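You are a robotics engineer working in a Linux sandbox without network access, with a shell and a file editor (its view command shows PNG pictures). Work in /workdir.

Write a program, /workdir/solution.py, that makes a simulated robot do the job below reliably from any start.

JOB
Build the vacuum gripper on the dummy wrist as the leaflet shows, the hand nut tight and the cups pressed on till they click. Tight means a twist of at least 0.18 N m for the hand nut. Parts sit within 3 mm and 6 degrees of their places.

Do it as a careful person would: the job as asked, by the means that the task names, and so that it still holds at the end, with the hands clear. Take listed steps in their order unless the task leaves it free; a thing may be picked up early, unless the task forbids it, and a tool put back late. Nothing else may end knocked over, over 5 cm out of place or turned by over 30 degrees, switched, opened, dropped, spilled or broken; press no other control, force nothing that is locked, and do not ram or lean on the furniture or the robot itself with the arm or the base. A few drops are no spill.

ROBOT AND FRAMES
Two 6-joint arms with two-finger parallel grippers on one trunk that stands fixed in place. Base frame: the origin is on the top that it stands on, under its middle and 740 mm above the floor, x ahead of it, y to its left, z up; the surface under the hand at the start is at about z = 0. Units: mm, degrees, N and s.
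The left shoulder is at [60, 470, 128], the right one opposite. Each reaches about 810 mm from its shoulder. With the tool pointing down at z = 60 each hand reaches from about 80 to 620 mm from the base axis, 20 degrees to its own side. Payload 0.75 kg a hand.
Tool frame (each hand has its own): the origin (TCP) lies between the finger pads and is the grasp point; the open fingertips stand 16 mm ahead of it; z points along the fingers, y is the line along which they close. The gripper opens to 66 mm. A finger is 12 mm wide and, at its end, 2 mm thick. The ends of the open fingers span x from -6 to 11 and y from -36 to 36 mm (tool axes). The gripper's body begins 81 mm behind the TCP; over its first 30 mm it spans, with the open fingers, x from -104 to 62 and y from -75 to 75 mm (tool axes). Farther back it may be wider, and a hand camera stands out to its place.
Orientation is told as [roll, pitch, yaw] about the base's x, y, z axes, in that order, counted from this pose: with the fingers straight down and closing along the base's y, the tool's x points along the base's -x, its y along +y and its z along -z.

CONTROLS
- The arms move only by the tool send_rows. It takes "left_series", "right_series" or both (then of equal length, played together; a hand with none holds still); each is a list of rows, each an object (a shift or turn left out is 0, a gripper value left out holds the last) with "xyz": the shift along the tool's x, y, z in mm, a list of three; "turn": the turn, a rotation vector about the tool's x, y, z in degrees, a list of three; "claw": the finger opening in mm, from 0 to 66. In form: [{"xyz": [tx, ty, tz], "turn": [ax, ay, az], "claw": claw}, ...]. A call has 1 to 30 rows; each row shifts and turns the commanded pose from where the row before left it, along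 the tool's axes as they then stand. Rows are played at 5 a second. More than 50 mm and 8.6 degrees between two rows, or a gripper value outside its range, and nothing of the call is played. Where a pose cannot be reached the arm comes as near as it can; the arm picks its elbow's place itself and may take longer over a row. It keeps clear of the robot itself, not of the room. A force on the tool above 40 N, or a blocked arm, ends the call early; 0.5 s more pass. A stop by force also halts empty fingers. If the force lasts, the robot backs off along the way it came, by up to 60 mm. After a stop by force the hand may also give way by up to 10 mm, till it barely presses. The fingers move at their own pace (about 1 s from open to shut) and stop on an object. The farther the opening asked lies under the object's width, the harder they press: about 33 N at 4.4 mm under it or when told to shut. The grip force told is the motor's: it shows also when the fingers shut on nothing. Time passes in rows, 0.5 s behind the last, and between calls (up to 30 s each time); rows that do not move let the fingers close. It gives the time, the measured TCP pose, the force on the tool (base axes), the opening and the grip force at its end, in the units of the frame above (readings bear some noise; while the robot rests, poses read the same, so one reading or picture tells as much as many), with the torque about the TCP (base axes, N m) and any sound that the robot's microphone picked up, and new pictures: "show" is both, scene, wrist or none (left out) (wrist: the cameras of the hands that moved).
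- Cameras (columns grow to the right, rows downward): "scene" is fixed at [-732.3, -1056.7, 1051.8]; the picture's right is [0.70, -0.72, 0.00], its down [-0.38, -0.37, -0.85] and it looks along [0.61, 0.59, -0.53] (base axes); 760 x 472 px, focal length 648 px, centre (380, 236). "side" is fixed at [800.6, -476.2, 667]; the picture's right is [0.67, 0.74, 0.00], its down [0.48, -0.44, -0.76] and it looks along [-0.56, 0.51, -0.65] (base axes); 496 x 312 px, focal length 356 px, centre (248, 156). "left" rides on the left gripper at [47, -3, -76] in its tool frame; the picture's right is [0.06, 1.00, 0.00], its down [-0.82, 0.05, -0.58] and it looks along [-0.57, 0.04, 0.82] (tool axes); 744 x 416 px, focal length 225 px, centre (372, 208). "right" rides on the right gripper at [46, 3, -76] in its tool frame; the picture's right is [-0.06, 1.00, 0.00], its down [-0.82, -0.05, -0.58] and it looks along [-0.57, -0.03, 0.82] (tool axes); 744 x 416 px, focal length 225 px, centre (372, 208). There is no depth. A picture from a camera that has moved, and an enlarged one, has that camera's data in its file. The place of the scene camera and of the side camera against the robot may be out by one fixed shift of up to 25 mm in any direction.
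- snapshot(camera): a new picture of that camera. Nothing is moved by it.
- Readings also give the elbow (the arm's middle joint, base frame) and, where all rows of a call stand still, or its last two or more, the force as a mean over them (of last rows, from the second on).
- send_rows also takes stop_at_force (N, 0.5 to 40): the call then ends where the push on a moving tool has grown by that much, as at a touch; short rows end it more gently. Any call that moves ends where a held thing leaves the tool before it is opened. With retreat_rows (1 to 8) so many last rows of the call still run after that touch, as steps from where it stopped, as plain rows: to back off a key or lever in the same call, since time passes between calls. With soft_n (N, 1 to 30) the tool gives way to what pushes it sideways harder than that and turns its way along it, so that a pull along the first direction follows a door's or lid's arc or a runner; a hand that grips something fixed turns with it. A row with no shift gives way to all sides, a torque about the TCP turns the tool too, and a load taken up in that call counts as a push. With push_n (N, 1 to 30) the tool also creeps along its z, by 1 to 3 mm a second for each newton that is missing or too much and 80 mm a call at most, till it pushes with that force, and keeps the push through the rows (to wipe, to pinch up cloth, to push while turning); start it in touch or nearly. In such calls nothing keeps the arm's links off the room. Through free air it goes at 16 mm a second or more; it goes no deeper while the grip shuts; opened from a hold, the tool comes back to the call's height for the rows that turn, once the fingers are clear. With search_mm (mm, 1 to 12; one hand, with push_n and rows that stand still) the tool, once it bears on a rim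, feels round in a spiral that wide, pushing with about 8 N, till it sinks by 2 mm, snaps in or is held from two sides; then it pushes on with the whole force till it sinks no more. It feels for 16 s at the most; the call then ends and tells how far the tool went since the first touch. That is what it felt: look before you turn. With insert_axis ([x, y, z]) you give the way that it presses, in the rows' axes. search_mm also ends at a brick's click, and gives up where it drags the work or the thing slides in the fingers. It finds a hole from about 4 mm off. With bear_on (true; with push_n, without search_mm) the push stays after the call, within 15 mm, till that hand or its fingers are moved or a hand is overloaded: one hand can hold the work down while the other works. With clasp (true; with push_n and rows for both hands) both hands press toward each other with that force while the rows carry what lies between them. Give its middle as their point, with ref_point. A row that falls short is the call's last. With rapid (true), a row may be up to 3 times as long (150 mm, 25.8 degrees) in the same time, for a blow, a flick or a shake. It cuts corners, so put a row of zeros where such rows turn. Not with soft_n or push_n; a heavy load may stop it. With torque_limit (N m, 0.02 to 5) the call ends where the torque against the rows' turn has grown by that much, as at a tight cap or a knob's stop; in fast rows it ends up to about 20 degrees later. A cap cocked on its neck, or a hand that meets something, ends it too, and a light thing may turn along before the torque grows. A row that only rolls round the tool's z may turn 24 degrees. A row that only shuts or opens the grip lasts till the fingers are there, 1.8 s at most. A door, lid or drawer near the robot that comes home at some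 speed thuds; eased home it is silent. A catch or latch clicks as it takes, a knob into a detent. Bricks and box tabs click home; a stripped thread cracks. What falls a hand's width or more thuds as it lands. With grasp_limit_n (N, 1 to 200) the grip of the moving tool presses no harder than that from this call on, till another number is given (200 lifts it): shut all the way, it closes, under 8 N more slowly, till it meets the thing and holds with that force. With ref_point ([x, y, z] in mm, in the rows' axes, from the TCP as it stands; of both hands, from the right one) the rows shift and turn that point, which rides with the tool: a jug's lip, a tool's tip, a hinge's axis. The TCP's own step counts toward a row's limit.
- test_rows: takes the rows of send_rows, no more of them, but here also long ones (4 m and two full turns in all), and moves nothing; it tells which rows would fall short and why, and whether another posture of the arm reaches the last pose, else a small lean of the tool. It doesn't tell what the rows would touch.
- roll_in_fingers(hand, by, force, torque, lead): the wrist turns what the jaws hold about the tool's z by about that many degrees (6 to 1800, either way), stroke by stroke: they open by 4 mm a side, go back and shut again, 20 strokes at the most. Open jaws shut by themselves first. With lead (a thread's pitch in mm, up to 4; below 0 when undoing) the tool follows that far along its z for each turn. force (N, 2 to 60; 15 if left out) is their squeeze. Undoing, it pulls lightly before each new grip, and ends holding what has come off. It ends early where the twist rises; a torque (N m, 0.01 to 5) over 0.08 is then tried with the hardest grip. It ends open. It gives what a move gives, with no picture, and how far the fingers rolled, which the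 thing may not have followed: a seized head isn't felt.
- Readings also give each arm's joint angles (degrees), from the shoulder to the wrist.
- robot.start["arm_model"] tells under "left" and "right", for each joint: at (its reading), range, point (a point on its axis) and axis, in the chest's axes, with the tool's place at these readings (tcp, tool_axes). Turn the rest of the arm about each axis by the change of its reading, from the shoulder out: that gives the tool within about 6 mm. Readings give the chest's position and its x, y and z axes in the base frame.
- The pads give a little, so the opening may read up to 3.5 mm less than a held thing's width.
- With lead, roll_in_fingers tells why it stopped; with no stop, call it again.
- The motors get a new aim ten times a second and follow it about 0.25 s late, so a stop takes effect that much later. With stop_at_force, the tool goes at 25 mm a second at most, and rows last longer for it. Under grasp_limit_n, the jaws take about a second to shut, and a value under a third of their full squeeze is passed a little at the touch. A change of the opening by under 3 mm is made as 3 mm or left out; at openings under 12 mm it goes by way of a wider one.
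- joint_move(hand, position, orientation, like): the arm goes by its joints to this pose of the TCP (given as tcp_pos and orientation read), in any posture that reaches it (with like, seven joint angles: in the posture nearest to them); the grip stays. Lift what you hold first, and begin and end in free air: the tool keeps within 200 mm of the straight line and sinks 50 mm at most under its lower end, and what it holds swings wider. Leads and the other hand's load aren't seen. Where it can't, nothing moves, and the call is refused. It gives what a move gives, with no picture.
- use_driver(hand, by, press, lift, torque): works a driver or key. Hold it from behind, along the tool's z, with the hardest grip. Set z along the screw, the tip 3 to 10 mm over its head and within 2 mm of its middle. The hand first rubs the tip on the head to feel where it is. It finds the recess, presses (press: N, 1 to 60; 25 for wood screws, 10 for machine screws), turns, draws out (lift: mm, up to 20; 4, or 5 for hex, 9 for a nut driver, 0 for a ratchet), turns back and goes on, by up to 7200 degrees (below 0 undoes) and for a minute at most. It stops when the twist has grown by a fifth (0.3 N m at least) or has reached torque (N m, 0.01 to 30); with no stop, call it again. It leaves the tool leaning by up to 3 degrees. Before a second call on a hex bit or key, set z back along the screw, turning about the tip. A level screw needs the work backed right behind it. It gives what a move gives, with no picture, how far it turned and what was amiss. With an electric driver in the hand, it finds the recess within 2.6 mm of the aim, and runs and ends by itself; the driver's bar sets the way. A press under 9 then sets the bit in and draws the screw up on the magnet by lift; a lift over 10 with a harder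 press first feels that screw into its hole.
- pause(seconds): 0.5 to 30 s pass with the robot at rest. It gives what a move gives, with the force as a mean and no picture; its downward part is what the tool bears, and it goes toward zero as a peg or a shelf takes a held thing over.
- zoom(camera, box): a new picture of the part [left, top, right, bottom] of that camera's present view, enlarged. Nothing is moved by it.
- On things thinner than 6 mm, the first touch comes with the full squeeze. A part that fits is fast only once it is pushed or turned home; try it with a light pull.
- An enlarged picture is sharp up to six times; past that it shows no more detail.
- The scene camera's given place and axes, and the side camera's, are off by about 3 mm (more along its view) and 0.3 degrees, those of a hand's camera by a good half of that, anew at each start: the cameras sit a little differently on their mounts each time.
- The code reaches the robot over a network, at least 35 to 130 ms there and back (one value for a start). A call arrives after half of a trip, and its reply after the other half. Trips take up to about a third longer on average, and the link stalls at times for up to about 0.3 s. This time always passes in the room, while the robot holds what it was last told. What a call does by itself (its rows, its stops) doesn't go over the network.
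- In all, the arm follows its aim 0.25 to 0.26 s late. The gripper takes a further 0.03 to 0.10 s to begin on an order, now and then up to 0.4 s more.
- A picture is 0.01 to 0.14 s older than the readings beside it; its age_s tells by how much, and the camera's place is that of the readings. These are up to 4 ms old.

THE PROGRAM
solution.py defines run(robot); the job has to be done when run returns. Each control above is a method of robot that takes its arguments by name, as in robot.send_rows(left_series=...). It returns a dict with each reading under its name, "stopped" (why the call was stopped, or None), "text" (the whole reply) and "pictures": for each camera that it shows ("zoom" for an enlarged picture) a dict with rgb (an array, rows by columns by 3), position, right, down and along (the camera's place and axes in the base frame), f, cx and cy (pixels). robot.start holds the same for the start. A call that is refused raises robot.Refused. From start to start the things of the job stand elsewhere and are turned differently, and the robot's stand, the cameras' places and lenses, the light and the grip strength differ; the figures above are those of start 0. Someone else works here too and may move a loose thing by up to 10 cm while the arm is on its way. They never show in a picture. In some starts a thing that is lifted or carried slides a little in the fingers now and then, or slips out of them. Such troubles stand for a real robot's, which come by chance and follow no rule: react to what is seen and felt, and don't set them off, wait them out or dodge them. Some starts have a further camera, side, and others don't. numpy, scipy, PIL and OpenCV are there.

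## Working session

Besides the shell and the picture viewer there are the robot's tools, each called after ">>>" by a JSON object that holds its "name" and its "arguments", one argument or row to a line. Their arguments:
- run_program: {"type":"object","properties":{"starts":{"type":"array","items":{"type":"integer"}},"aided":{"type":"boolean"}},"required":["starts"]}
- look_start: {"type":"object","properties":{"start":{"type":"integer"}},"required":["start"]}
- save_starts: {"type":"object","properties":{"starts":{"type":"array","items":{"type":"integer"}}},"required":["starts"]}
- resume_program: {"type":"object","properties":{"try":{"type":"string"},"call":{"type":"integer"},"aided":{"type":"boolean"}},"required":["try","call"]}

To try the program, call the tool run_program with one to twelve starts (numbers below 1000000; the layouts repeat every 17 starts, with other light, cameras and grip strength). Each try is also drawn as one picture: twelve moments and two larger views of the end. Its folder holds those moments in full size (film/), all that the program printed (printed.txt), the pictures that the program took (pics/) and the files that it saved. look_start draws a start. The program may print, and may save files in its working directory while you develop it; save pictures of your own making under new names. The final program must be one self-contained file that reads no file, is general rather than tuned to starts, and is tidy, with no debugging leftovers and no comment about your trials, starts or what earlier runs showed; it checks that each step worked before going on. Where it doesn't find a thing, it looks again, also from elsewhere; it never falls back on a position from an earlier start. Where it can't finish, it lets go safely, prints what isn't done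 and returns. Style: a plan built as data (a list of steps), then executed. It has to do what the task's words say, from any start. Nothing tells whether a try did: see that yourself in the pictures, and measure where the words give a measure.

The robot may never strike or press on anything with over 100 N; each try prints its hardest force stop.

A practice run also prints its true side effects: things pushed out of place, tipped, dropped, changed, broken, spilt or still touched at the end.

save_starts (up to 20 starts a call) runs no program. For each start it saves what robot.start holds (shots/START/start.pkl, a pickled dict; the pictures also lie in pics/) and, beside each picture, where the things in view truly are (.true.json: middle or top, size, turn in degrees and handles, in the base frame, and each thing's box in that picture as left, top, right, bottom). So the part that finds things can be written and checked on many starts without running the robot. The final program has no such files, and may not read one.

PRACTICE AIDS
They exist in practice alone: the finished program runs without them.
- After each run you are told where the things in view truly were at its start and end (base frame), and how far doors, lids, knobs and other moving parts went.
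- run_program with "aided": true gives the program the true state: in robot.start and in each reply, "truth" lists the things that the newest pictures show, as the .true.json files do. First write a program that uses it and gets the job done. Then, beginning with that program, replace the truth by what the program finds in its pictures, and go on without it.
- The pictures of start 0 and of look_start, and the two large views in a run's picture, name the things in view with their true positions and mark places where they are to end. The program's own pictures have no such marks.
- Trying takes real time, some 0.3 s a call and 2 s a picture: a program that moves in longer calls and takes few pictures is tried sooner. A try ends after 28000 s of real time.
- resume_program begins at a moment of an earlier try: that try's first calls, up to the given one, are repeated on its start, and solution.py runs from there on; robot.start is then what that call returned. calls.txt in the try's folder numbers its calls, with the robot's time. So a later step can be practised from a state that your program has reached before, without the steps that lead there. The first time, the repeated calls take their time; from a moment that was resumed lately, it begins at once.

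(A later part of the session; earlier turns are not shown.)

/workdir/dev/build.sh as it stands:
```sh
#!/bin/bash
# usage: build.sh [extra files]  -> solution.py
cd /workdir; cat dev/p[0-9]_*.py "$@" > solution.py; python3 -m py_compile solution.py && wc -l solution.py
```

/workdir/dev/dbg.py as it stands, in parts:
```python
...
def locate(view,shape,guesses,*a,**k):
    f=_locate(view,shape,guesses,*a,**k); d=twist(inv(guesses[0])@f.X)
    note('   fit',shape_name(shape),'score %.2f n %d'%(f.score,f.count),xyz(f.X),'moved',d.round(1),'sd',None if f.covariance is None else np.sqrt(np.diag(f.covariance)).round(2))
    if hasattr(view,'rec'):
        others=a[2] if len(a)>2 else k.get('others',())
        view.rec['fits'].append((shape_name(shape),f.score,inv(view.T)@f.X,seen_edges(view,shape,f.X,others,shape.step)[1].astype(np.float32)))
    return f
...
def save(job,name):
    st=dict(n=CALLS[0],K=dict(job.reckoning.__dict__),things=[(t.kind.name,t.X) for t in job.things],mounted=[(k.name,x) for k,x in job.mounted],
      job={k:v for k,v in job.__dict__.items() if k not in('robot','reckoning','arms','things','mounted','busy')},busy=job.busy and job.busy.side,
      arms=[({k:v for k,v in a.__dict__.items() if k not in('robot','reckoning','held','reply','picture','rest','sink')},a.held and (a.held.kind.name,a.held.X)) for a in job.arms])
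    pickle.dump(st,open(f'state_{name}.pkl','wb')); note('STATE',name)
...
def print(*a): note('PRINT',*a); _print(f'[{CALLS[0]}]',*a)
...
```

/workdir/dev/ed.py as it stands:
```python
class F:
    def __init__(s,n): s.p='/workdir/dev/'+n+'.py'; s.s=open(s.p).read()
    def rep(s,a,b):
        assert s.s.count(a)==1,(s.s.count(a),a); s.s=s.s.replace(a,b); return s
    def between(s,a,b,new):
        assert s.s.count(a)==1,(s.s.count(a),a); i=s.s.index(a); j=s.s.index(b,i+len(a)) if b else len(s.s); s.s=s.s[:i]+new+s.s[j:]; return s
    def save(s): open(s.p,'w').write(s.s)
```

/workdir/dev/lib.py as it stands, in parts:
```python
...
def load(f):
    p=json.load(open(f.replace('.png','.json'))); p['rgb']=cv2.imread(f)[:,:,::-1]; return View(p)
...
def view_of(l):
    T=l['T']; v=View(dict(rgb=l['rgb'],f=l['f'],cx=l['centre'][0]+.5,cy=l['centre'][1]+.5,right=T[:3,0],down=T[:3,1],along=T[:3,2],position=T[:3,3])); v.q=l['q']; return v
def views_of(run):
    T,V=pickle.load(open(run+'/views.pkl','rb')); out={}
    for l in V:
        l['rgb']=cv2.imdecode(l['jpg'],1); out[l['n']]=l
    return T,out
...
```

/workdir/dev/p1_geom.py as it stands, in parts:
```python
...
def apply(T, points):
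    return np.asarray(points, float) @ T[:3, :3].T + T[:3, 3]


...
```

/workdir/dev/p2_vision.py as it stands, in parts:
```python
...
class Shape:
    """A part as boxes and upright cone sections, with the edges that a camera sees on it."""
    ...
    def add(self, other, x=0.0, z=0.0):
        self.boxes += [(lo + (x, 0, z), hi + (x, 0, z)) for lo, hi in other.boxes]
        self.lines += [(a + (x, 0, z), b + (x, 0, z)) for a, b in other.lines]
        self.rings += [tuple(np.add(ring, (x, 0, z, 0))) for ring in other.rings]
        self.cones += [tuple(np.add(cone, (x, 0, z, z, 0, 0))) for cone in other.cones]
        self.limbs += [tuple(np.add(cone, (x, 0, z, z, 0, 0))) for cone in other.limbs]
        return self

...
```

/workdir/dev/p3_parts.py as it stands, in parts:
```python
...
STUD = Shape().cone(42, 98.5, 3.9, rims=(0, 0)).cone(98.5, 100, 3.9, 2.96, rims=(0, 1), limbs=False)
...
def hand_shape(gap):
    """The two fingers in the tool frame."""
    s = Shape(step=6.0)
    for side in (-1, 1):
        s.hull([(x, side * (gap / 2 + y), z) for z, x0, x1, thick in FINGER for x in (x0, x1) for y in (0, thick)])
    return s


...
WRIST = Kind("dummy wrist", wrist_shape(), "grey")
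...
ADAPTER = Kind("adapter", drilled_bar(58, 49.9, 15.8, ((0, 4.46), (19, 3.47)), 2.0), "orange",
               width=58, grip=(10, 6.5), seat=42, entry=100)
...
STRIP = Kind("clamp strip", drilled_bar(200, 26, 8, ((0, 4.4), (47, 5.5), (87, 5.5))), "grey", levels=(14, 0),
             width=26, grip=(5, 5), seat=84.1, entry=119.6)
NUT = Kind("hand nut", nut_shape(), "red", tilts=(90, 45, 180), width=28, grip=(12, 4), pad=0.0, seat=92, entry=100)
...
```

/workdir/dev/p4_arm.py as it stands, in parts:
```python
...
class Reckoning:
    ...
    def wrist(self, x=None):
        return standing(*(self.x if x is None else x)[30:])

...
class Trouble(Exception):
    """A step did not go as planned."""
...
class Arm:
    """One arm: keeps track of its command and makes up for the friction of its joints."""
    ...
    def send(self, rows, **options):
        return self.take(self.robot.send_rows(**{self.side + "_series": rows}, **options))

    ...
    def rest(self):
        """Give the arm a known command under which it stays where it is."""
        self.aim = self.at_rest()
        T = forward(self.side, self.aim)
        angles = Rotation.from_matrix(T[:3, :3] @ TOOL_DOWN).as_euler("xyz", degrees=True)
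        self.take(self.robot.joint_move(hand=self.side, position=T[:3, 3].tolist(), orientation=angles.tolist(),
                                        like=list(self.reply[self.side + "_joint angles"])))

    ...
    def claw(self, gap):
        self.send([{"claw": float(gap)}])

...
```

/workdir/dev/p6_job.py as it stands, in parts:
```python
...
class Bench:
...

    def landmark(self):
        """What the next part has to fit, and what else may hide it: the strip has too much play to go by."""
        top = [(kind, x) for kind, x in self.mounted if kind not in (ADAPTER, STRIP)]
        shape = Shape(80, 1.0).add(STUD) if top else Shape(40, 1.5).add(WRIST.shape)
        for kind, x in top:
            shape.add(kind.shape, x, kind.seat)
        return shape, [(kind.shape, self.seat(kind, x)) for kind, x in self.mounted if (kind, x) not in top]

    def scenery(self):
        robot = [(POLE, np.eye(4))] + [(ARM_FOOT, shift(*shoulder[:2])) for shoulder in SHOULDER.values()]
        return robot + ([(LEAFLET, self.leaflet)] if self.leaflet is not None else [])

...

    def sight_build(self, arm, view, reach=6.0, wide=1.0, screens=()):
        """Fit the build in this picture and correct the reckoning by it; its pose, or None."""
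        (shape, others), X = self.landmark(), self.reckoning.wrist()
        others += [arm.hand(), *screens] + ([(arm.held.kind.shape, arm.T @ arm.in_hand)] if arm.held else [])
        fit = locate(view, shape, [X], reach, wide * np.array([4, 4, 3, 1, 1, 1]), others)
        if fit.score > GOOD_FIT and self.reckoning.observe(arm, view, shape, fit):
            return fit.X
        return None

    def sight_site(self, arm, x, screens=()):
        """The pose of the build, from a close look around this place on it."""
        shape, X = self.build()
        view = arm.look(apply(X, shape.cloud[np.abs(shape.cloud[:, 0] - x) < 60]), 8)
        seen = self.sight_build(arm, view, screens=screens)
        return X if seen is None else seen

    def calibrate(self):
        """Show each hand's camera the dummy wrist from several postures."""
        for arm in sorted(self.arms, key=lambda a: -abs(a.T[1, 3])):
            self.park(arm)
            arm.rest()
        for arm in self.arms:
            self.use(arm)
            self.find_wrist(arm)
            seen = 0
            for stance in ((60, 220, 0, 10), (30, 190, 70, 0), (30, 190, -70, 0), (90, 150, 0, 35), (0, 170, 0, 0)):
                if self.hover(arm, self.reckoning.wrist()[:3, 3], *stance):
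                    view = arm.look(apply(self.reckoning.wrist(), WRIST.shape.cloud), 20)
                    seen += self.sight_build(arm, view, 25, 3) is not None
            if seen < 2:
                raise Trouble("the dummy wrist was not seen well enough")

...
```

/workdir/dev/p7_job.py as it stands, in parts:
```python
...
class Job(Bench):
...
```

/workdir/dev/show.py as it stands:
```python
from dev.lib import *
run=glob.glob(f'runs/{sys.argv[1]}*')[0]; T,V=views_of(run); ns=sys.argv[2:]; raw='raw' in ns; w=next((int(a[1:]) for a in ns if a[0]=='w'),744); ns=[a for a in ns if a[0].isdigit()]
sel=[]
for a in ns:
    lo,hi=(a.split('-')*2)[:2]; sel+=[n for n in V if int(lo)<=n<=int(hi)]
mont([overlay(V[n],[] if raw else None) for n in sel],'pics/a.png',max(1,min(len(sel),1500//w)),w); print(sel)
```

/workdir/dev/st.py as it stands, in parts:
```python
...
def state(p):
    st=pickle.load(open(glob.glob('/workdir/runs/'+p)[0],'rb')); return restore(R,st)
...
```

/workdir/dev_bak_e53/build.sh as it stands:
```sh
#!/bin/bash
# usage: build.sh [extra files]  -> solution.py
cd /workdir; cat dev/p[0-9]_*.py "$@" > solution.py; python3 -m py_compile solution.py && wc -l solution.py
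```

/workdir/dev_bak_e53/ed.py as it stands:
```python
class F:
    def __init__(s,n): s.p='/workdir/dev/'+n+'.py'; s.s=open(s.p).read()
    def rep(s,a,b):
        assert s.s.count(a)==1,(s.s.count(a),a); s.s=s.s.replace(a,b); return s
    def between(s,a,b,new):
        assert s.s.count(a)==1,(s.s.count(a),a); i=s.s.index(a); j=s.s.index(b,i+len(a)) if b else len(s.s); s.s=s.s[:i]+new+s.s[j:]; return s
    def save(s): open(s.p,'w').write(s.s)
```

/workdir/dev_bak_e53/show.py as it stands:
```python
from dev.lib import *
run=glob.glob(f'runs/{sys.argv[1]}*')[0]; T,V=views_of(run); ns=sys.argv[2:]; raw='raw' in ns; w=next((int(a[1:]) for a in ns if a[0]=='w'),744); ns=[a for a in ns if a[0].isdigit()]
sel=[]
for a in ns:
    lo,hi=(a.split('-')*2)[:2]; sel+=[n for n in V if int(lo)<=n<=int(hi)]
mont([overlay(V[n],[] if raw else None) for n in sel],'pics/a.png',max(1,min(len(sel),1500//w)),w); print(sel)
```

```bash
cd /workdir && for f in runs/04[01]_*/log.txt; do echo "$(basename $(dirname $f)) $(sed -n '/STATE adapter/,$p' $f | grep 'fit build\|STATE' | sed 's/.*STATE \(...\).*/|\1/; s/.*score \([0-9.]*\) n \([0-9]*\).*/\1/' | tr '\n' ' ')"; done; dev/py dev/show.py 042 383
```

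```text
040_start239 |ada 0.91 |man 0.87 |ste 0.92 |ste 0.92 |ste 0.93 |ste 0.91 |cla 0.94 0.91 |han 0.91 |tig 0.79 |cup 0.88 |cup 0.92 |cup 0.76 |cup 0.91 |cle 
040_start250 |ada 0.88 |man 0.89 |ste 0.88 0.92 |ste 0.92 |ste 0.92 |ste 0.91 |cla 0.94 0.92 |han 0.71 |tig 0.83 |cup 0.90 |cup 0.89 |cup 0.83 |cup 0.87 |cle 
040_start251 |ada 0.93 |man 0.89 |ste 0.90 |ste 0.91 |ste 0.89 |ste 0.92 |cla 0.90 0.85 |han 0.91 |tig 0.87 |cup 0.87 0.85 |cup 0.91 |cup 0.88 |cup 0.91 |cle 
040_start252 |ada 0.92 |man 0.91 |ste 0.88 |ste 0.90 |ste 0.92 |ste 0.91 |cla 0.89 |han 0.91 |tig 0.87 |cup 0.82 |cup 0.92 |cup 0.80 |cup 0.90 |cle 
040_start253 |ada 0.82 |man 0.89 |ste 0.91 |ste 0.83 |ste 0.89 |ste 0.90 |cla 0.91 |han 0.66 |tig 0.86 |cup 0.85 |cup 0.90 |cup 0.80 |cup 0.92 |cle 
040_start254 |ada 0.83 |man 0.87 |ste 0.91 |ste 0.92 |ste 0.82 |ste 0.88 |cla 0.94 |han 0.64 |tig 0.92 |cup 0.88 |cup 0.89 |cup 0.76 |cup 0.91 |cle 
040_start255 |ada 0.90 |man 0.80 |ste 0.88 |ste 0.93 |ste 0.93 |ste 0.89 |cla 0.89 |han 0.68 |tig 0.93 |cup 0.89 |cup 0.89 |cup 0.87 |cup 0.91 |cle 
040_start256 |ada 0.92 |man 0.89 |ste 0.91 |ste 0.92 |ste 0.93 |ste 0.92 |cla 0.95 |han 0.91 |tig 0.89 |cup 0.83 |cup 0.91 |cup 0.86 |cup 0.92 |cle 
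040_start257 |ada 0.88 |man 0.85 |ste 0.89 |ste 0.92 |ste 0.93 |ste 0.90 |cla 0.90 |han 0.91 |tig 0.87 |cup 0.87 |cup 0.93 |cup 0.77 |cup 0.91 |cle 
040_start258 |ada 0.87 |man 0.87 |ste 0.89 |ste 0.90 |ste 0.93 |ste 0.91 |cla 0.92 |han 0.92 |tig 0.86 |cup 0.86 |cup 0.91 |cup 0.85 |cup 0.91 |cle 
040_start259 |ada 0.86 |man 0.85 |ste 0.90 |ste 0.89 |ste 0.93 |ste 0.92 |cla 0.87 |han 0.92 |tig 0.88 |cup 0.87 |cup 0.90 |cup 0.88 |cup 0.88 |cle 
040_start260 |ada 0.90 |man 0.85 |ste 0.88 |ste 0.90 |ste 0.91 |ste 0.92 |cla 0.92 |han 0.89 |tig 0.88 |cup 0.86 |cup 0.92 |cup 0.83 |cup 0.91 |cle 
041_start261 |ada 0.88 0.88 |man 0.88 |ste 0.86 |ste 0.90 |ste 0.92 |ste 0.90 |cla 0.89 0.86 |han 0.90 |tig 0.82 |cup 0.78 |cup 0.91 |cup 0.82 |cup 0.91 |cle 
041_start262 |ada 0.93 |man 0.88 |ste 0.88 0.88 |ste 0.89 |ste 0.87 |ste 0.91 |cla 0.91 |han 0.92 |tig 0.85 |cup 0.82 |cup 0.91 |cup 0.75 |cup 0.90 |cle 
041_start263 |ada 0.89 |man 0.91 |ste 0.90 |ste 0.89 |ste 0.91 |ste 0.92 |cla 0.94 0.91 |han 0.92 |tig 0.88 |cup 0.84 |cup 0.92 |cup 0.82 |cup 0.93 |cle 
041_start264 |ada 0.93 |man 0.87 |ste 0.92 |ste 0.92 |ste 0.93 |ste 0.92 |cla 0.93 |han 0.69 |tig 0.92 |cup 0.91 |cup 0.93 |cup 0.83 |cup 0.89 |cle 
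041_start265 |ada 0.89 |man 0.88 |ste 0.92 |ste 0.89 |ste 0.93 |ste 0.92 |cla |let |cle 
041_start266 |ada 0.89 |man 0.90 |ste 0.85 |ste 0.92 |ste 0.92 |ste 0.92 |cla 0.93 |han 0.91 |tig 0.85 |cup 0.84 |cup 0.92 |cup 0.87 |cup 0.90 |cle 
041_start267 |ada 0.89 |man 0.89 |ste 0.88 |ste 0.93 |ste 0.89 |ste 0.91 |cla 0.94 |han 0.62 |tig 0.90 |cup 0.80 |cup 0.92 |cup 0.86 |cup 0.93 |cle 
041_start268 |ada 0.87 |man 0.88 |ste 0.85 |ste 0.92 |ste 0.91 |ste 0.91 |cla 0.88 |han 0.90 |tig 0.84 |cup 0.74 |cup 0.89 |cup 0.75 |cup 0.89 |cle 
041_start269 |ada 0.93 |man 0.87 |ste 0.88 |ste 0.90 |ste 0.93 |ste 0.91 |cla 0.91 0.81 |han 0.89 |tig 0.84 |cup 0.74 |cup 0.92 |cup 0.81 |cup 0.92 |cle 
041_start270 |ada 0.84 |man 0.86 |ste 0.89 |ste 0.84 |ste 0.84 |ste 0.91 |cla 0.89 |han 0.58 |tig 0.90 |cup 0.85 |cup 0.92 |cup 0.88 |cup 0.92 |cle 
041_start271 |ada 0.83 |man 0.90 |ste 0.91 |ste 0.93 |ste 0.91 |ste 0.88 |cla 0.94 |han 0.88 |tig 0.94 |cup 0.89 |cup 0.87 |cup 0.78 |cup 0.90 |cle 
041_start272 |ada 0.84 |man 0.87 |ste 0.91 |ste 0.90 |ste 0.87 |ste 0.92 |cla 0.91 |han 0.65 |tig 0.85 |cup 0.90 |cup 0.92 |cup 0.83 |cup 0.88 |cle 
[383]
```

View /workdir/pics/a.png

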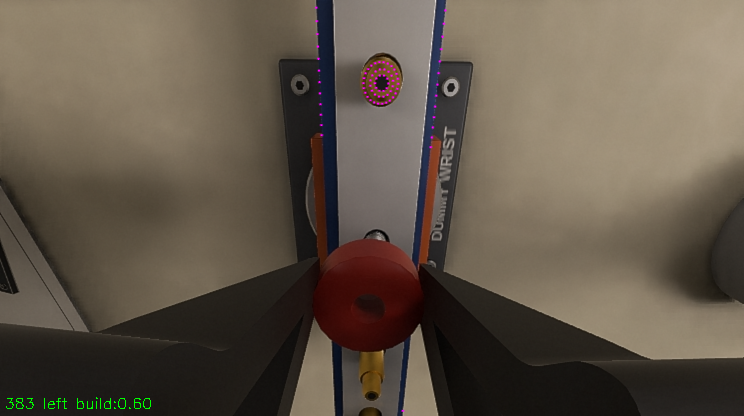

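```bash
cd /workdir && cat > dev/za.py <<'EOF'
from dev.st import *
import re
for run in sorted(glob.glob('runs/04[01]_*')):
    if '265' in run: continue
    job=state(run[5:]+'/state_hand_nut.pkl'); n0=CALLS[0]; n1=pickle.load(open(run+'/state_tighten_the_hand_nut.pkl','rb'))['n']
    T,V=views_of(run); vs=[v for n,v in V.items() if n0<n<n1 and any(f[0]=='build' for f in v['fits'])]
    l=vs[0]; view=view_of(l); X=job.reckoning.wrist()
    prev=[v for n,v in V.items() if n<l['n']][-1]; nut=prev['T']@max(prev['fits'],key=lambda f:f[1])[2]
    seat=[v for n,v in V.items() if n<=n1][-1]; seated=seat['T']@seat['fits'][0][2]
    out=[]
    for mode in (0,1):
        top=[(k,x) for k,x in job.mounted if k not in (ADAPTER,STRIP)]
        shape=Shape(80,1.0).add(WRIST.shape if mode else STUD)
        for k,x in top: shape.add(k.shape,x,k.seat)
        others=[(k.shape,job.seat(k,x)) for k,x in job.mounted if (k,x) not in top]+[(hand_shape(round(l['gap'])),l['tool']),(NUT.shape,nut)]
        f=locate(view,shape,[X],6,np.array([4,4,3,1,1,1]),others)
        out.append('%.2f n%3d stud %s sd %s'%(f.score,f.count,(apply(f.X,(0,0,100))-apply(X,(0,0,100))).round(1),np.sqrt(np.diag(f.covariance))[:3].round(2)))
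    print(run[-3:],' | '.join(out),flush=True)
EOF
dev/py dev/za.py
```

```text
239 0.92 n219 stud [-1.  -1.3 -1.6] sd [0.26 0.32 0.62] | 0.92 n413 stud [-0.7 -1.4 -1.5] sd [0.14 0.17 0.32]
250 0.69 n 80 stud [-0.4  2.   0. ] sd [0.46 0.19 0.95] | 0.79 n214 stud [-0.7  2.4 -0.8] sd [0.08 0.13 0.42]
251 0.91 n222 stud [-0.8 -0.6 -1.6] sd [0.24 0.31 0.6 ] | 0.93 n367 stud [-1.  -0.5 -1.9] sd [0.15 0.21 0.37]
252 0.91 n214 stud [-0.6 -2.2 -1.6] sd [0.26 0.32 0.66] | 0.92 n330 stud [-0.4 -2.2 -1.5] sd [0.13 0.25 0.37]
253 0.67 n 78 stud [-0.3  1.6  0.8] sd [0.44 0.28 0.98] | 0.79 n213 stud [-0.2  1.3 -1. ] sd [0.08 0.11 0.4 ]
254 0.63 n 79 stud [-0.6  3.5  0.7] sd [0.48 0.27 1.03] | 0.69 n229 stud [-1.4  2.4 -2.4] sd [0.09 0.13 0.46]
255 0.66 n 93 stud [-1.9  2.1 -1.4] sd [0.49 0.24 1.07] | 0.77 n215 stud [-1.6  1.9 -2.8] sd [0.08 0.12 0.45]
256 0.91 n224 stud [-0.5 -1.4 -1. ] sd [0.26 0.29 0.62] | 0.93 n405 stud [-0.5 -1.4 -1.4] sd [0.13 0.17 0.33]
257 0.91 n240 stud [-0.9 -1.  -0.5] sd [0.31 0.25 0.72] | 0.80 n453 stud [-1.2 -1.  -0.6] sd [0.12 0.17 0.27]
258 0.92 n218 stud [-1.  -1.7 -1.3] sd [0.28 0.34 0.66] | 0.89 n407 stud [-0.9 -1.7 -1. ] sd [0.16 0.23 0.34]
259 0.92 n242 stud [ 0.3  0.4 -0.6] sd [0.22 0.2  0.61] | 0.89 n464 stud [ 0.3  0.4 -0.4] sd [0.13 0.15 0.38]
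260 0.89 n194 stud [ 0.1  0.5 -1. ] sd [0.28 0.27 0.68] | 0.89 n364 stud [-0.5  0.6 -1. ] sd [0.15 0.21 0.42]
261 0.90 n203 stud [-0.8 -0.5 -0.4] sd [0.29 0.33 0.66] | 0.90 n352 stud [-0.4 -0.6 -0.3] sd [0.16 0.23 0.47]
262 0.92 n217 stud [ 0.2 -0.2 -1.3] sd [0.26 0.29 0.63] | 0.93 n393 stud [ 0.5 -0.3 -1.3] sd [0.14 0.2  0.36]
263 0.92 n218 stud [ 0.3 -1.7 -1.8] sd [0.24 0.31 0.6 ] | 0.89 n425 stud [ 0.6 -1.7 -2.1] sd [0.13 0.19 0.31]
264 0.65 n 80 stud [ 0.   0.6 -1.1] sd [0.44 0.16 0.95] | 0.76 n216 stud [-1.1  1.1 -1.8] sd [0.08 0.13 0.42]
266 0.91 n231 stud [-1.7  0.1  0.6] sd [0.28 0.3  0.68] | 0.93 n433 stud [-1.6  0.2  0.1] sd [0.13 0.17 0.38]
267 0.62 n 78 stud [-1.3  0.7  0.6] sd [0.46 0.2  0.97] | 0.74 n210 stud [-1.4  0.1 -0.6] sd [0.08 0.13 0.42]
268 0.91 n244 stud [-0.2 -1.4 -1.8] sd [0.29 0.32 0.71] | 0.77 n406 stud [-1.  -1.2 -1.7] sd [0.17 0.22 0.38]
269 0.88 n215 stud [-0.4 -2.7 -0.7] sd [0.27 0.28 0.66] | 0.91 n371 stud [-0.4 -2.6 -1.5] sd [0.13 0.2  0.36]
270 0.58 n 77 stud [-0.7  0.1 -0.4] sd [0.42 0.15 0.98] | 0.75 n248 stud [-0.4 -0.7 -1.2] sd [0.05 0.1  0.48]
271 0.88 n182 stud [ 1.  -0.1 -1.7] sd [0.27 0.27 0.68] | 0.88 n379 stud [ 1.2 -0.1 -1.5] sd [0.11 0.16 0.31]
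272 0.61 n 94 stud [-1.2  0.8 -0.8] sd [0.51 0.22 1.11] | 0.78 n231 stud [-0.8  1.8 -1.7] sd [0.07 0.13 0.46]
```

```bash
cd /workdir && cat > dev/e57.py <<'EOF'
import sys; sys.path.insert(0,'/workdir/dev')
from ed import F
f=F('p6_job')
f.between('    def landmark(','    def scenery(','''    def landmark(self, place):
        """What a part at this place has to fit, and what else may hide it: the strip has too much play to go by."""
        top = [(kind, x) for kind, x in self.mounted if kind not in (ADAPTER, STRIP)]
        shape = Shape(80, 1.0) if top else Shape(40, 1.5)
        shape.add(WRIST.shape if not top or place == 0 and (STRIP, 0) in self.mounted else STUD)
        for kind, x in top:
            shape.add(kind.shape, x, kind.seat)
        return shape, [(kind.shape, self.seat(kind, x)) for kind, x in self.mounted if (kind, x) not in top]

''').rep("def sight_build(self, arm, view, reach=6.0","def sight_build(self, arm, view, place=0.0, reach=6.0").rep("self.landmark(), self","self.landmark(place), self").rep("self.sight_build(arm, view, screens=screens)","self.sight_build(arm, view, x, screens=screens)").rep("self.sight_build(arm, view, 25, 3)","self.sight_build(arm, view, reach=25, wide=3)").save()
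EOF
python3 dev/e57.py; cat > dev/t_drop.py <<'EOF'

_line_up=Job.line_up; _command=Arm.command; DROP={}
def line_up(s,move,x):
    rng=DROP.setdefault('rng',np.random.default_rng(int(abs(s.robot.start['left_tcp_pos'][0]*10))+SEED)); key=move.thing.kind.name,x
    if key not in DROP:
        DROP[key]=1
        if rng.random()<CHANCE[move.thing.kind.name]: DROP['at']=rng.uniform(*WHERE)
    return _line_up(s,move,x)
Job.line_up=line_up
def command(s,aims,pace=1.0,**k):
    if 'at' not in DROP: return _command(s,aims,pace,**k)
    rows=s.rows(aims,pace); n=min(int(len(rows)*DROP.pop('at')),len(rows)-1); rows=rows[:n+3]; rows[n]['claw']=min(s.gap+12,66)
    if len(rows)>30: s.send(rows[:-30])
    s.send(rows[-30:]); s.rest(); s.claw(0); print('STAGED DROP',s.held.kind.name,(s.T[:3,3]-s.reckoning.wrist()[:3,3]).round())
    raise Trouble('dropped')
Arm.command=command
SEED=0; WHERE=(0.55,0.98); CHANCE={'adapter':.35,'manifold':.35,'stem':.2,'clamp strip':.4,'hand nut':.5,'cup':.3}
EOF
dev/build.sh dev/dbg.py dev/t_drop.py
```

```text
2014 solution.py
```

>>> {"name": "run_program", "arguments": {
  "starts": [239,256,257,258,260,262,264,268]
}}

```text
start 239: the program ran to its end; ended at 1949 s after 990 calls; force stops 1, the hardest at 42 N; side effects: none; picture: runs/043_start239/film.png
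truly, at the start (base frame, mm): wrist adapter middle [164.0, 85.0, 8.0], turned 65.0 degrees; vacuum manifold middle [430.0, 340.0, 11.0], turned -25.0 degrees; cup stem middle [159.0, -8.0, 26.0], turned 66.0 degrees; cup stem middle [219.0, -317.0, 26.0], turned -50.0 degrees; cup stem middle [416.0, -287.0, 26.0], turned 116.0 degrees; cup stem middle [260.0, -348.0, 26.0], turned -58.0 degrees; clamp strip middle [260.0, 257.0, 18.0], turned -93.0 degrees; hand nut middle [319.0, -119.0, 9.0], turned 153.0 degrees; suction cup middle [253.0, -172.0, 12.0], turned 145.0 degrees; suction cup middle [446.0, 59.0, 12.0], turned 28.0 degrees; suction cup middle [395.0, -60.0, 12.0], turned 108.0 degrees; suction cup middle [414.0, -116.0, 12.0], turned 171.0 degrees; stem holder middle [355.0, -255.0, 9.0], turned -90.0 degrees; strip rest middle [260.0, 257.0, 7.0], turned -93.0 degrees; leaflet middle [619.0, -11.0, 133.0], turned -86.0 degrees
truly, at the end (base frame, mm): wrist adapter middle [305.0, -20.0, 50.0], turned -90.0 degrees; vacuum manifold middle [305.0, -20.0, 69.0], turned -90.0 degrees; cup stem middle [306.0, -107.0, 93.0], turned -61.0 degrees; cup stem middle [306.0, 66.0, 93.0], turned -15.0 degrees; cup stem middle [306.0, -67.0, 93.0], turned 45.0 degrees; cup stem middle [306.0, 27.0, 93.0], turned -15.0 degrees; clamp strip middle [306.0, -20.0, 88.0], turned -90.0 degrees; hand nut middle [305.0, -20.0, 101.0], turned -11.0 degrees; suction cup middle [306.0, -67.0, 122.0], turned -131.0 degrees; suction cup middle [306.0, 66.0, 122.0], turned 15.0 degrees; suction cup middle [306.0, 27.0, 122.0], turned -79.0 degrees; suction cup middle [306.0, -107.0, 122.0], turned 34.0 degrees; strip rest middle [260.0, 257.0, 7.0], turned -93.0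 degrees; stem holder middle [355.0, -255.0, 9.0], turned -90.0 degrees
[96] STAGED DROP adapter [-85.  43. 190.]
[96] fit the adapter: dropped
[144] fit the manifold: the move was stopped: stopped in row 26 (left hand): the held thing left the tool; the commanded pose is now the measured one
[221] fit the stem at +87 mm: the stem is no longer where it was
[304] STAGED DROP stem [  2. -45. 136.]
[304] fit the stem at -47 mm: dropped
[531] fit the hand nut: the hand nut is no longer where it was
[690] STAGED DROP cup [  0.  43. 162.]
[690] fit the cup at +47 mm: dropped
[721] fit the cup at +47 mm: the cup is no longer where it was
[750] fit the cup at +47 mm: the move was stopped: stopped in row 4 (right hand): the force on the tool passed its limit at 42 N (the readings are from after the stop); the commanded pose is now the measured one
[990] The vacuum gripper is built.

start 256: the program ran to its end; ended at 849 s after 654 calls; force stops 0; side effects: none; picture: runs/043_start256/film.png
truly, at the start (base frame, mm): wrist adapter middle [164.0, 85.0, 8.0], turned 65.0 degrees; vacuum manifold middle [430.0, 340.0, 11.0], turned -25.0 degrees; cup stem middle [159.0, -8.0, 26.0], turned 66.0 degrees; cup stem middle [219.0, -317.0, 26.0], turned -50.0 degrees; cup stem middle [416.0, -287.0, 26.0], turned 116.0 degrees; cup stem middle [260.0, -348.0, 26.0], turned -58.0 degrees; clamp strip middle [260.0, 257.0, 18.0], turned -93.0 degrees; hand nut middle [319.0, -119.0, 9.0], turned 153.0 degrees; suction cup middle [253.0, -172.0, 12.0], turned 145.0 degrees; suction cup middle [446.0, 59.0, 12.0], turned 28.0 degrees; suction cup middle [395.0, -60.0, 12.0], turned 108.0 degrees; suction cup middle [414.0, -116.0, 12.0], turned 171.0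 degrees; strip rest middle [260.0, 257.0, 7.0], turned -93.0 degrees; stem holder middle [355.0, -255.0, 9.0], turned -90.0 degrees; leaflet middle [619.0, -11.0, 133.0], turned -86.0 degrees
truly, at the end (base frame, mm): wrist adapter middle [215.0, -7.0, 25.0], turned 68.0 degrees; vacuum manifold middle [430.0, 340.0, 11.0], turned -25.0 degrees; cup stem middle [159.0, -8.0, 26.0], turned 66.0 degrees; cup stem middle [219.0, -317.0, 26.0], turned -50.0 degrees; cup stem middle [416.0, -287.0, 26.0], turned 116.0 degrees; cup stem middle [260.0, -348.0, 26.0], turned -58.0 degrees; clamp strip middle [260.0, 257.0, 18.0], turned -93.0 degrees; hand nut middle [195.0, -100.0, 9.0], turned 168.0 degrees; suction cup middle [253.0, -172.0, 12.0], turned 145.0 degrees; suction cup middle [446.0, 59.0, 12.0], turned 28.0 degrees; suction cup middle [395.0, -60.0, 12.0], turned 108.0 degrees; suction cup middle [414.0, -116.0, 12.0], turned 171.0 degrees; strip rest middle [260.0, 257.0, 7.0], turned -93.0 degrees; stem holder middle [355.0, -255.0, 9.0], turned -90.0 degrees
[96] STAGED DROP adapter [-65.  -1. 177.]
[96] fit the adapter: dropped
[235] fit the adapter: no adapter was found within reach
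[328] fit the adapter: the adapter is no longer where it was
[444] fit the adapter: no adapter was found within reach
[536] fit the adapter: the adapter is no longer where it was
[651] fit the adapter: no adapter was found within reach
[654] Not done: fit the adapter; fit the manifold; fit the stem at +87 mm; fit the stem at +47 mm; fit the stem at -47 mm; fit the stem at -87 mm; fit the clamp strip; fit the hand nut; tighten the hand nut; fit the cup at +87 mm; fit the cup at +47 mm; fit the cup at -47 mm; fit the cup at -87 mm

start 257: the program ran to its end; ended at 1215 s after 1074 calls; force stops 0; side effects: none; picture: runs/043_start257/film.png
truly, at the start (base frame, mm): wrist adapter middle [121.0, 72.0, 8.0], turned -54.0 degrees; vacuum manifold middle [356.0, 200.0, 11.0], turned 94.0 degrees; cup stem middle [351.0, -248.0, 26.0], turned -167.0 degrees; cup stem middle [341.0, -153.0, 26.0], turned 10.0 degrees; cup stem middle [236.0, -284.0, 26.0], turned 100.0 degrees; cup stem middle [293.0, -218.0, 26.0], turned -45.0 degrees; clamp strip middle [235.0, 229.0, 18.0], turned -122.0 degrees; hand nut middle [135.0, -89.0, 9.0], turned 50.0 degrees; suction cup middle [190.0, -353.0, 12.0], turned -88.0 degrees; suction cup middle [115.0, -299.0, 12.0], turned -136.0 degrees; suction cup middle [435.0, -238.0, 12.0], turned 32.0 degrees; suction cup middle [210.0, -224.0, 12.0], turned -55.0 degrees; stem holder middle [305.0, -355.0, 9.0], turned -90.0 degrees; strip rest middle [235.0, 229.0, 7.0], turned -122.0 degrees; leaflet middle [575.0, -163.0, 133.0], turned -90.0 degrees
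truly, at the end (base frame, mm): wrist adapter middle [255.0, -120.0, 50.0], turned -90.0 degrees; vacuum manifold middle [255.0, -120.0, 69.0], turned -91.0 degrees; cup stem middle [290.0, -252.0, 14.0], turned -140.0 degrees; cup stem middle [254.0, -166.0, 94.0], turned 74.0 degrees; cup stem middle [257.0, -33.0, 94.0], turned 104.0 degrees; cup stem middle [256.0, -72.0, 94.0], turned -28.0 degrees; clamp strip middle [235.0, 229.0, 18.0], turned -122.0 degrees; hand nut middle [135.0, -89.0, 9.0], turned 50.0 degrees; suction cup middle [190.0, -353.0, 12.0], turned -88.0 degrees; suction cup middle [115.0, -299.0, 12.0], turned -136.0 degrees; suction cup middle [435.0, -238.0, 12.0], turned 32.0 degrees; suction cup middle [135.0, -181.0, 12.0], turned -8.0 degrees; stem holder middle [305.0, -355.0, 9.0], turned -90.0 degrees; strip rest middle [235.0, 229.0, 7.0], turned -122.0 degrees; leaflet middle [575.0, -163.0, 133.0], turned -90.0 degrees
[127] STAGED DROP adapter [-64.   0. 188.]
[127] fit the adapter: dropped
[252] STAGED DROP stem [  3. -44. 136.]
[252] fit the stem at -47 mm: dropped
[450] fit the stem at -87 mm: no stem was found within reach
[575] fit the stem at -87 mm: no stem was found within reach
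[699] fit the stem at -87 mm: no stem was found within reach
[821] fit the stem at -87 mm: no stem was found within reach
[947] fit the stem at -87 mm: no stem was found within reach
[1071] fit the stem at -87 mm: no stem was found within reach
[1074] Not done: fit the stem at -87 mm; fit the clamp strip; fit the hand nut; tighten the hand nut; fit the cup at +87 mm; fit the cup at +47 mm; fit the cup at -47 mm; fit the cup at -87 mm

start 258: the program ran to its end; ended at 1043 s after 613 calls; force stops 1, the hardest at 40 N; side effects: none; picture: runs/043_start258/film.png
truly, at the start (base frame, mm): wrist adapter middle [387.0, 24.0, 8.0], turned 160.0 degrees; vacuum manifold middle [141.0, 168.0, 11.0], turned 80.0 degrees; cup stem middle [297.0, -461.0, 26.0], turned -101.0 degrees; cup stem middle [191.0, -202.0, 26.0], turned 11.0 degrees; cup stem middle [420.0, -171.0, 26.0], turned 93.0 degrees; cup stem middle [349.0, -169.0, 26.0], turned -92.0 degrees; clamp strip middle [302.0, 194.0, 18.0], turned -88.0 degrees; hand nut middle [251.0, 36.0, 9.0], turned 105.0 degrees; suction cup middle [229.0, -123.0, 12.0], turned -41.0 degrees; suction cup middle [218.0, -365.0, 12.0], turned 155.0 degrees; suction cup middle [456.0, -321.0, 12.0], turned -141.0 degrees; suction cup middle [332.0, -538.0, 12.0], turned -116.0 degrees; stem holder middle [355.0, -305.0, 9.0], turned -90.0 degrees; strip rest middle [302.0, 194.0, 7.0], turned -88.0 degrees; leaflet middle [597.0, 15.0, 133.0], turned -95.0 degrees
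truly, at the end (base frame, mm): wrist adapter middle [305.0, -70.0, 50.0], turned 90.0 degrees; vacuum manifold middle [305.0, -70.0, 69.0], turned 90.0 degrees; cup stem middle [305.0, 16.0, 93.0], turned 16.0 degrees; cup stem middle [306.0, -117.0, 93.0], turned 106.0 degrees; cup stem middle [306.0, -158.0, 93.0], turned -15.0 degrees; clamp strip middle [305.0, -71.0, 88.0], turned 91.0 degrees; hand nut middle [305.0, -70.0, 101.0], turned -177.0 degrees; suction cup middle [306.0, -117.0, 122.0], turned -131.0 degrees; suction cup middle [305.0, -24.0, 122.0], turned -116.0 degrees; suction cup middle [306.0, -158.0, 122.0], turned 12.0 degrees; suction cup middle [305.0, 16.0, 122.0], turned -41.0 degrees; stem holder middle [355.0, -305.0, 9.0], turned -90.0 degrees; strip rest middle [302.0, 194.0, 7.0], turned -88.0 degrees
[83] STAGED DROP adapter [-69.   2. 189.]
[83] fit the adapter: dropped
[134] fit the manifold: the move was stopped: stopped in row 20 (right hand): the force on the tool passed its limit at 40 N (the readings are from after the stop); the commanded pose is now the measured one
[296] fit the clamp strip: the move was stopped: stopped in row 6 (left hand): the held thing left the tool; the commanded pose is now the measured one
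[487] STAGED DROP cup [108. -91. 192.]
[487] fit the cup at +47 mm: dropped
[613] The vacuum gripper is built.

start 260: the program ran to its end; ended at 691 s after 462 calls; force stops 0; side effects: none; picture: runs/043_start260/film.png
truly, at the start (base frame, mm): wrist adapter middle [281.0, 91.0, 8.0], turned -130.0 degrees; vacuum manifold middle [415.0, 215.0, 11.0], turned -173.0 degrees; cup stem middle [364.0, -239.0, 26.0], turned 131.0 degrees; cup stem middle [373.0, -173.0, 26.0], turned -24.0 degrees; cup stem middle [217.0, -397.0, 26.0], turned -146.0 degrees; cup stem middle [242.0, -236.0, 26.0], turned -59.0 degrees; clamp strip middle [215.0, 268.0, 18.0], turned -78.0 degrees; hand nut middle [278.0, -177.0, 9.0], turned 131.0 degrees; suction cup middle [378.0, 1.0, 12.0], turned -52.0 degrees; suction cup middle [396.0, -374.0, 12.0], turned -140.0 degrees; suction cup middle [85.0, -214.0, 12.0], turned 32.0 degrees; suction cup middle [384.0, -113.0, 12.0], turned 74.0 degrees; stem holder middle [305.0, -305.0, 9.0], turned -90.0 degrees; leaflet middle [564.0, -157.0, 133.0], turned -86.0 degrees; strip rest middle [215.0, 268.0, 7.0], turned -78.0 degrees
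truly, at the end (base frame, mm): wrist adapter middle [255.0, -70.0, 50.0], turned -90.0 degrees; vacuum manifold middle [255.0, -70.0, 69.0], turned -90.0 degrees; cup stem middle [256.0, -117.0, 93.0], turned 164.0 degrees; cup stem middle [256.0, -157.0, 93.0], turned -144.0 degrees; clamp strip middle [256.0, -70.0, 88.0], turned -89.0 degrees; hand nut middle [255.0, -70.0, 101.0], turned -87.0 degrees; suction cup middle [256.0, -157.0, 122.0], turned -21.0 degrees; suction cup middle [256.0, -117.0, 122.0], turned -126.0 degrees; suction cup middle [255.0, -24.0, 122.0], turned 33.0 degrees; suction cup middle [255.0, 16.0, 122.0], turned 89.0 degrees; stem holder middle [305.0, -305.0, 9.0], turned -90.0 degrees; strip rest middle [215.0, 268.0, 7.0], turned -78.0 degrees; leaflet middle [564.0, -157.0, 133.0], turned -86.0 degrees
[462] The vacuum gripper is built.

start 262: the program ran to its end; ended at 764 s after 668 calls; force stops 0; side effects: none; picture: runs/043_start262/film.png
truly, at the start (base frame, mm): wrist adapter middle [145.0, 56.0, 8.0], turned -27.0 degrees; vacuum manifold middle [434.0, 299.0, 11.0], turned -44.0 degrees; cup stem middle [342.0, -5.0, 26.0], turned 90.0 degrees; cup stem middle [147.0, -58.0, 26.0], turned -47.0 degrees; cup stem middle [113.0, -340.0, 26.0], turned -161.0 degrees; cup stem middle [85.0, -91.0, 26.0], turned 75.0 degrees; clamp strip middle [208.0, 279.0, 18.0], turned -79.0 degrees; hand nut middle [235.0, 137.0, 9.0], turned -102.0 degrees; suction cup middle [399.0, -20.0, 12.0], turned -152.0 degrees; suction cup middle [382.0, -226.0, 12.0], turned -109.0 degrees; suction cup middle [399.0, -398.0, 12.0], turned -22.0 degrees; suction cup middle [219.0, -287.0, 12.0], turned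 117.0 degrees; strip rest middle [208.0, 279.0, 7.0], turned -79.0 degrees; leaflet middle [561.0, -49.0, 133.0], turned -97.0 degrees; stem holder middle [305.0, -305.0, 9.0], turned -90.0 degrees
truly, at the end (base frame, mm): wrist adapter middle [255.0, -70.0, 50.0], turned -90.0 degrees; vacuum manifold middle [146.0, -70.0, 18.0], turned -94.0 degrees; cup stem middle [342.0, -5.0, 26.0], turned 90.0 degrees; cup stem middle [25.0, -63.0, 7.0], turned -76.0 degrees; cup stem middle [85.0, -91.0, 26.0], turned 75.0 degrees; clamp strip middle [208.0, 279.0, 18.0], turned -79.0 degrees; hand nut middle [235.0, 137.0, 9.0], turned -102.0 degrees; suction cup middle [399.0, -20.0, 12.0], turned -152.0 degrees; suction cup middle [382.0, -226.0, 12.0], turned -109.0 degrees; suction cup middle [399.0, -398.0, 12.0], turned -22.0 degrees; suction cup middle [219.0, -287.0, 12.0], turned 117.0 degrees; stem holder middle [305.0, -305.0, 9.0], turned -90.0 degrees; strip rest middle [208.0, 279.0, 7.0], turned -79.0 degrees
[113] STAGED DROP manifold [-59.  -1. 138.]
[113] fit the manifold: dropped
[241] fit the manifold: no manifold was found within reach
[347] fit the manifold: no manifold was found within reach
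[453] fit the manifold: no manifold was found within reach
[559] fit the manifold: no manifold was found within reach
[665] fit the manifold: no manifold was found within reach
[668] Not done: fit the manifold; fit the stem at +87 mm; fit the stem at +47 mm; fit the stem at -47 mm; fit the stem at -87 mm; fit the clamp strip; fit the hand nut; tighten the hand nut; fit the cup at +87 mm; fit the cup at +47 mm; fit the cup at -47 mm; fit the cup at -87 mm

start 264: the program ran to its end; ended at 1025 s after 633 calls; force stops 0; side effects: none; picture: runs/043_start264/film.png
truly, at the start (base frame, mm): wrist adapter middle [102.0, 24.0, 8.0], turned -162.0 degrees; vacuum manifold middle [323.0, 257.0, 11.0], turned -100.0 degrees; cup stem middle [283.0, -78.0, 26.0], turned -34.0 degrees; cup stem middle [368.0, -298.0, 26.0], turned -45.0 degrees; cup stem middle [166.0, 124.0, 26.0], turned 25.0 degrees; cup stem middle [125.0, -265.0, 26.0], turned -23.0 degrees; clamp strip middle [164.0, 263.0, 18.0], turned -56.0 degrees; hand nut middle [369.0, 95.0, 9.0], turned 14.0 degrees; suction cup middle [220.0, -208.0, 12.0], turned -27.0 degrees; suction cup middle [361.0, 27.0, 12.0], turned -103.0 degrees; suction cup middle [391.0, -37.0, 12.0], turned -145.0 degrees; suction cup middle [386.0, -386.0, 12.0], turned -65.0 degrees; stem holder middle [305.0, -205.0, 9.0], turned -90.0 degrees; leaflet middle [580.0, 29.0, 133.0], turned -103.0 degrees; strip rest middle [164.0, 263.0, 7.0], turned -56.0 degrees
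truly, at the end (base frame, mm): wrist adapter middle [255.0, 30.0, 50.0], turned 90.0 degrees; vacuum manifold middle [255.0, 30.0, 69.0], turned -91.0 degrees; cup stem middle [256.0, 76.0, 93.0], turned -16.0 degrees; cup stem middle [255.0, -18.0, 93.0], turned -16.0 degrees; cup stem middle [256.0, 116.0, 93.0], turned 44.0 degrees; cup stem middle [254.0, -58.0, 93.0], turned -46.0 degrees; clamp strip middle [255.0, 30.0, 88.0], turned -91.0 degrees; hand nut middle [255.0, 30.0, 101.0], turned 118.0 degrees; suction cup middle [256.0, 116.0, 122.0], turned -2.0 degrees; suction cup middle [254.0, -58.0, 122.0], turned -134.0 degrees; suction cup middle [256.0, 76.0, 122.0], turned 169.0 degrees; suction cup middle [255.0, -18.0, 122.0], turned -18.0 degrees; strip rest middle [163.0, 265.0, 7.0], turned -56.0 degrees; stem holder middle [305.0, -205.0, 9.0], turned -90.0 degrees
[254] STAGED DROP clamp strip [-63. 112. 212.]
[254] fit the clamp strip: dropped
[410] fit the cup at +87 mm: the cup is no longer where it was
[422] STAGED DROP cup [ 63.  73. 193.]
[422] fit the cup at +87 mm: dropped
[633] The vacuum gripper is built.

start 268: the program ran to its end; ended at 1562 s after 832 calls; force stops 0; side effects: none; picture: runs/043_start268/film.png
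truly, at the start (base frame, mm): wrist adapter middle [193.0, 11.0, 8.0], turned 166.0 degrees; vacuum manifold middle [463.0, 232.0, 11.0], turned 14.0 degrees; cup stem middle [245.0, -151.0, 26.0], turned -168.0 degrees; cup stem middle [374.0, -182.0, 26.0], turned 166.0 degrees; cup stem middle [319.0, -181.0, 26.0], turned -111.0 degrees; cup stem middle [168.0, -81.0, 26.0], turned 173.0 degrees; clamp strip middle [219.0, 194.0, 18.0], turned -117.0 degrees; hand nut middle [502.0, 320.0, 9.0], turned 128.0 degrees; suction cup middle [523.0, -356.0, 12.0], turned -111.0 degrees; suction cup middle [193.0, -262.0, 12.0], turned 26.0 degrees; suction cup middle [289.0, -395.0, 12.0], turned 52.0 degrees; suction cup middle [155.0, -207.0, 12.0], turned 57.0 degrees; stem holder middle [355.0, -305.0, 9.0], turned -90.0 degrees; strip rest middle [219.0, 194.0, 7.0], turned -117.0 degrees; leaflet middle [609.0, -89.0, 133.0], turned -75.0 degrees
truly, at the end (base frame, mm): wrist adapter middle [305.0, -70.0, 50.0], turned -90.0 degrees; vacuum manifold middle [305.0, -70.0, 69.0], turned -90.0 degrees; cup stem middle [305.0, -23.0, 93.0], turned -106.0 degrees; cup stem middle [305.0, -117.0, 93.0], turned -3.0 degrees; cup stem middle [306.0, 17.0, 93.0], turned -102.0 degrees; cup stem middle [305.0, -157.0, 93.0], turned -98.0 degrees; clamp strip middle [306.0, -70.0, 88.0], turned -90.0 degrees; hand nut middle [305.0, -70.0, 101.0], turned 17.0 degrees; suction cup middle [305.0, -117.0, 122.0], turned -52.0 degrees; suction cup middle [305.0, -23.0, 122.0], turned 56.0 degrees; suction cup middle [306.0, 17.0, 122.0], turned 97.0 degrees; suction cup middle [305.0, -157.0, 122.0], turned 154.0 degrees; stem holder middle [355.0, -305.0, 9.0],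 turned -90.0 degrees; strip rest middle [219.0, 193.0, 7.0], turned -117.0 degrees
[158] STAGED DROP stem [-37.  47. 194.]
[158] fit the stem at +87 mm: dropped
[205] STAGED DROP stem [ -0.  49. 137.]
[205] fit the stem at +47 mm: dropped
[321] STAGED DROP stem [  0. -47. 185.]
[321] fit the stem at -47 mm: dropped
[500] STAGED DROP clamp strip [-69. 112. 187.]
[500] fit the clamp strip: dropped
[572] STAGED DROP hand nut [  1.  -1. 141.]
[572] fit the hand nut: dropped
[727] STAGED DROP cup [-81. -82. 199.]
[727] fit the cup at -47 mm: dropped
[832] The vacuum gripper is built.
```

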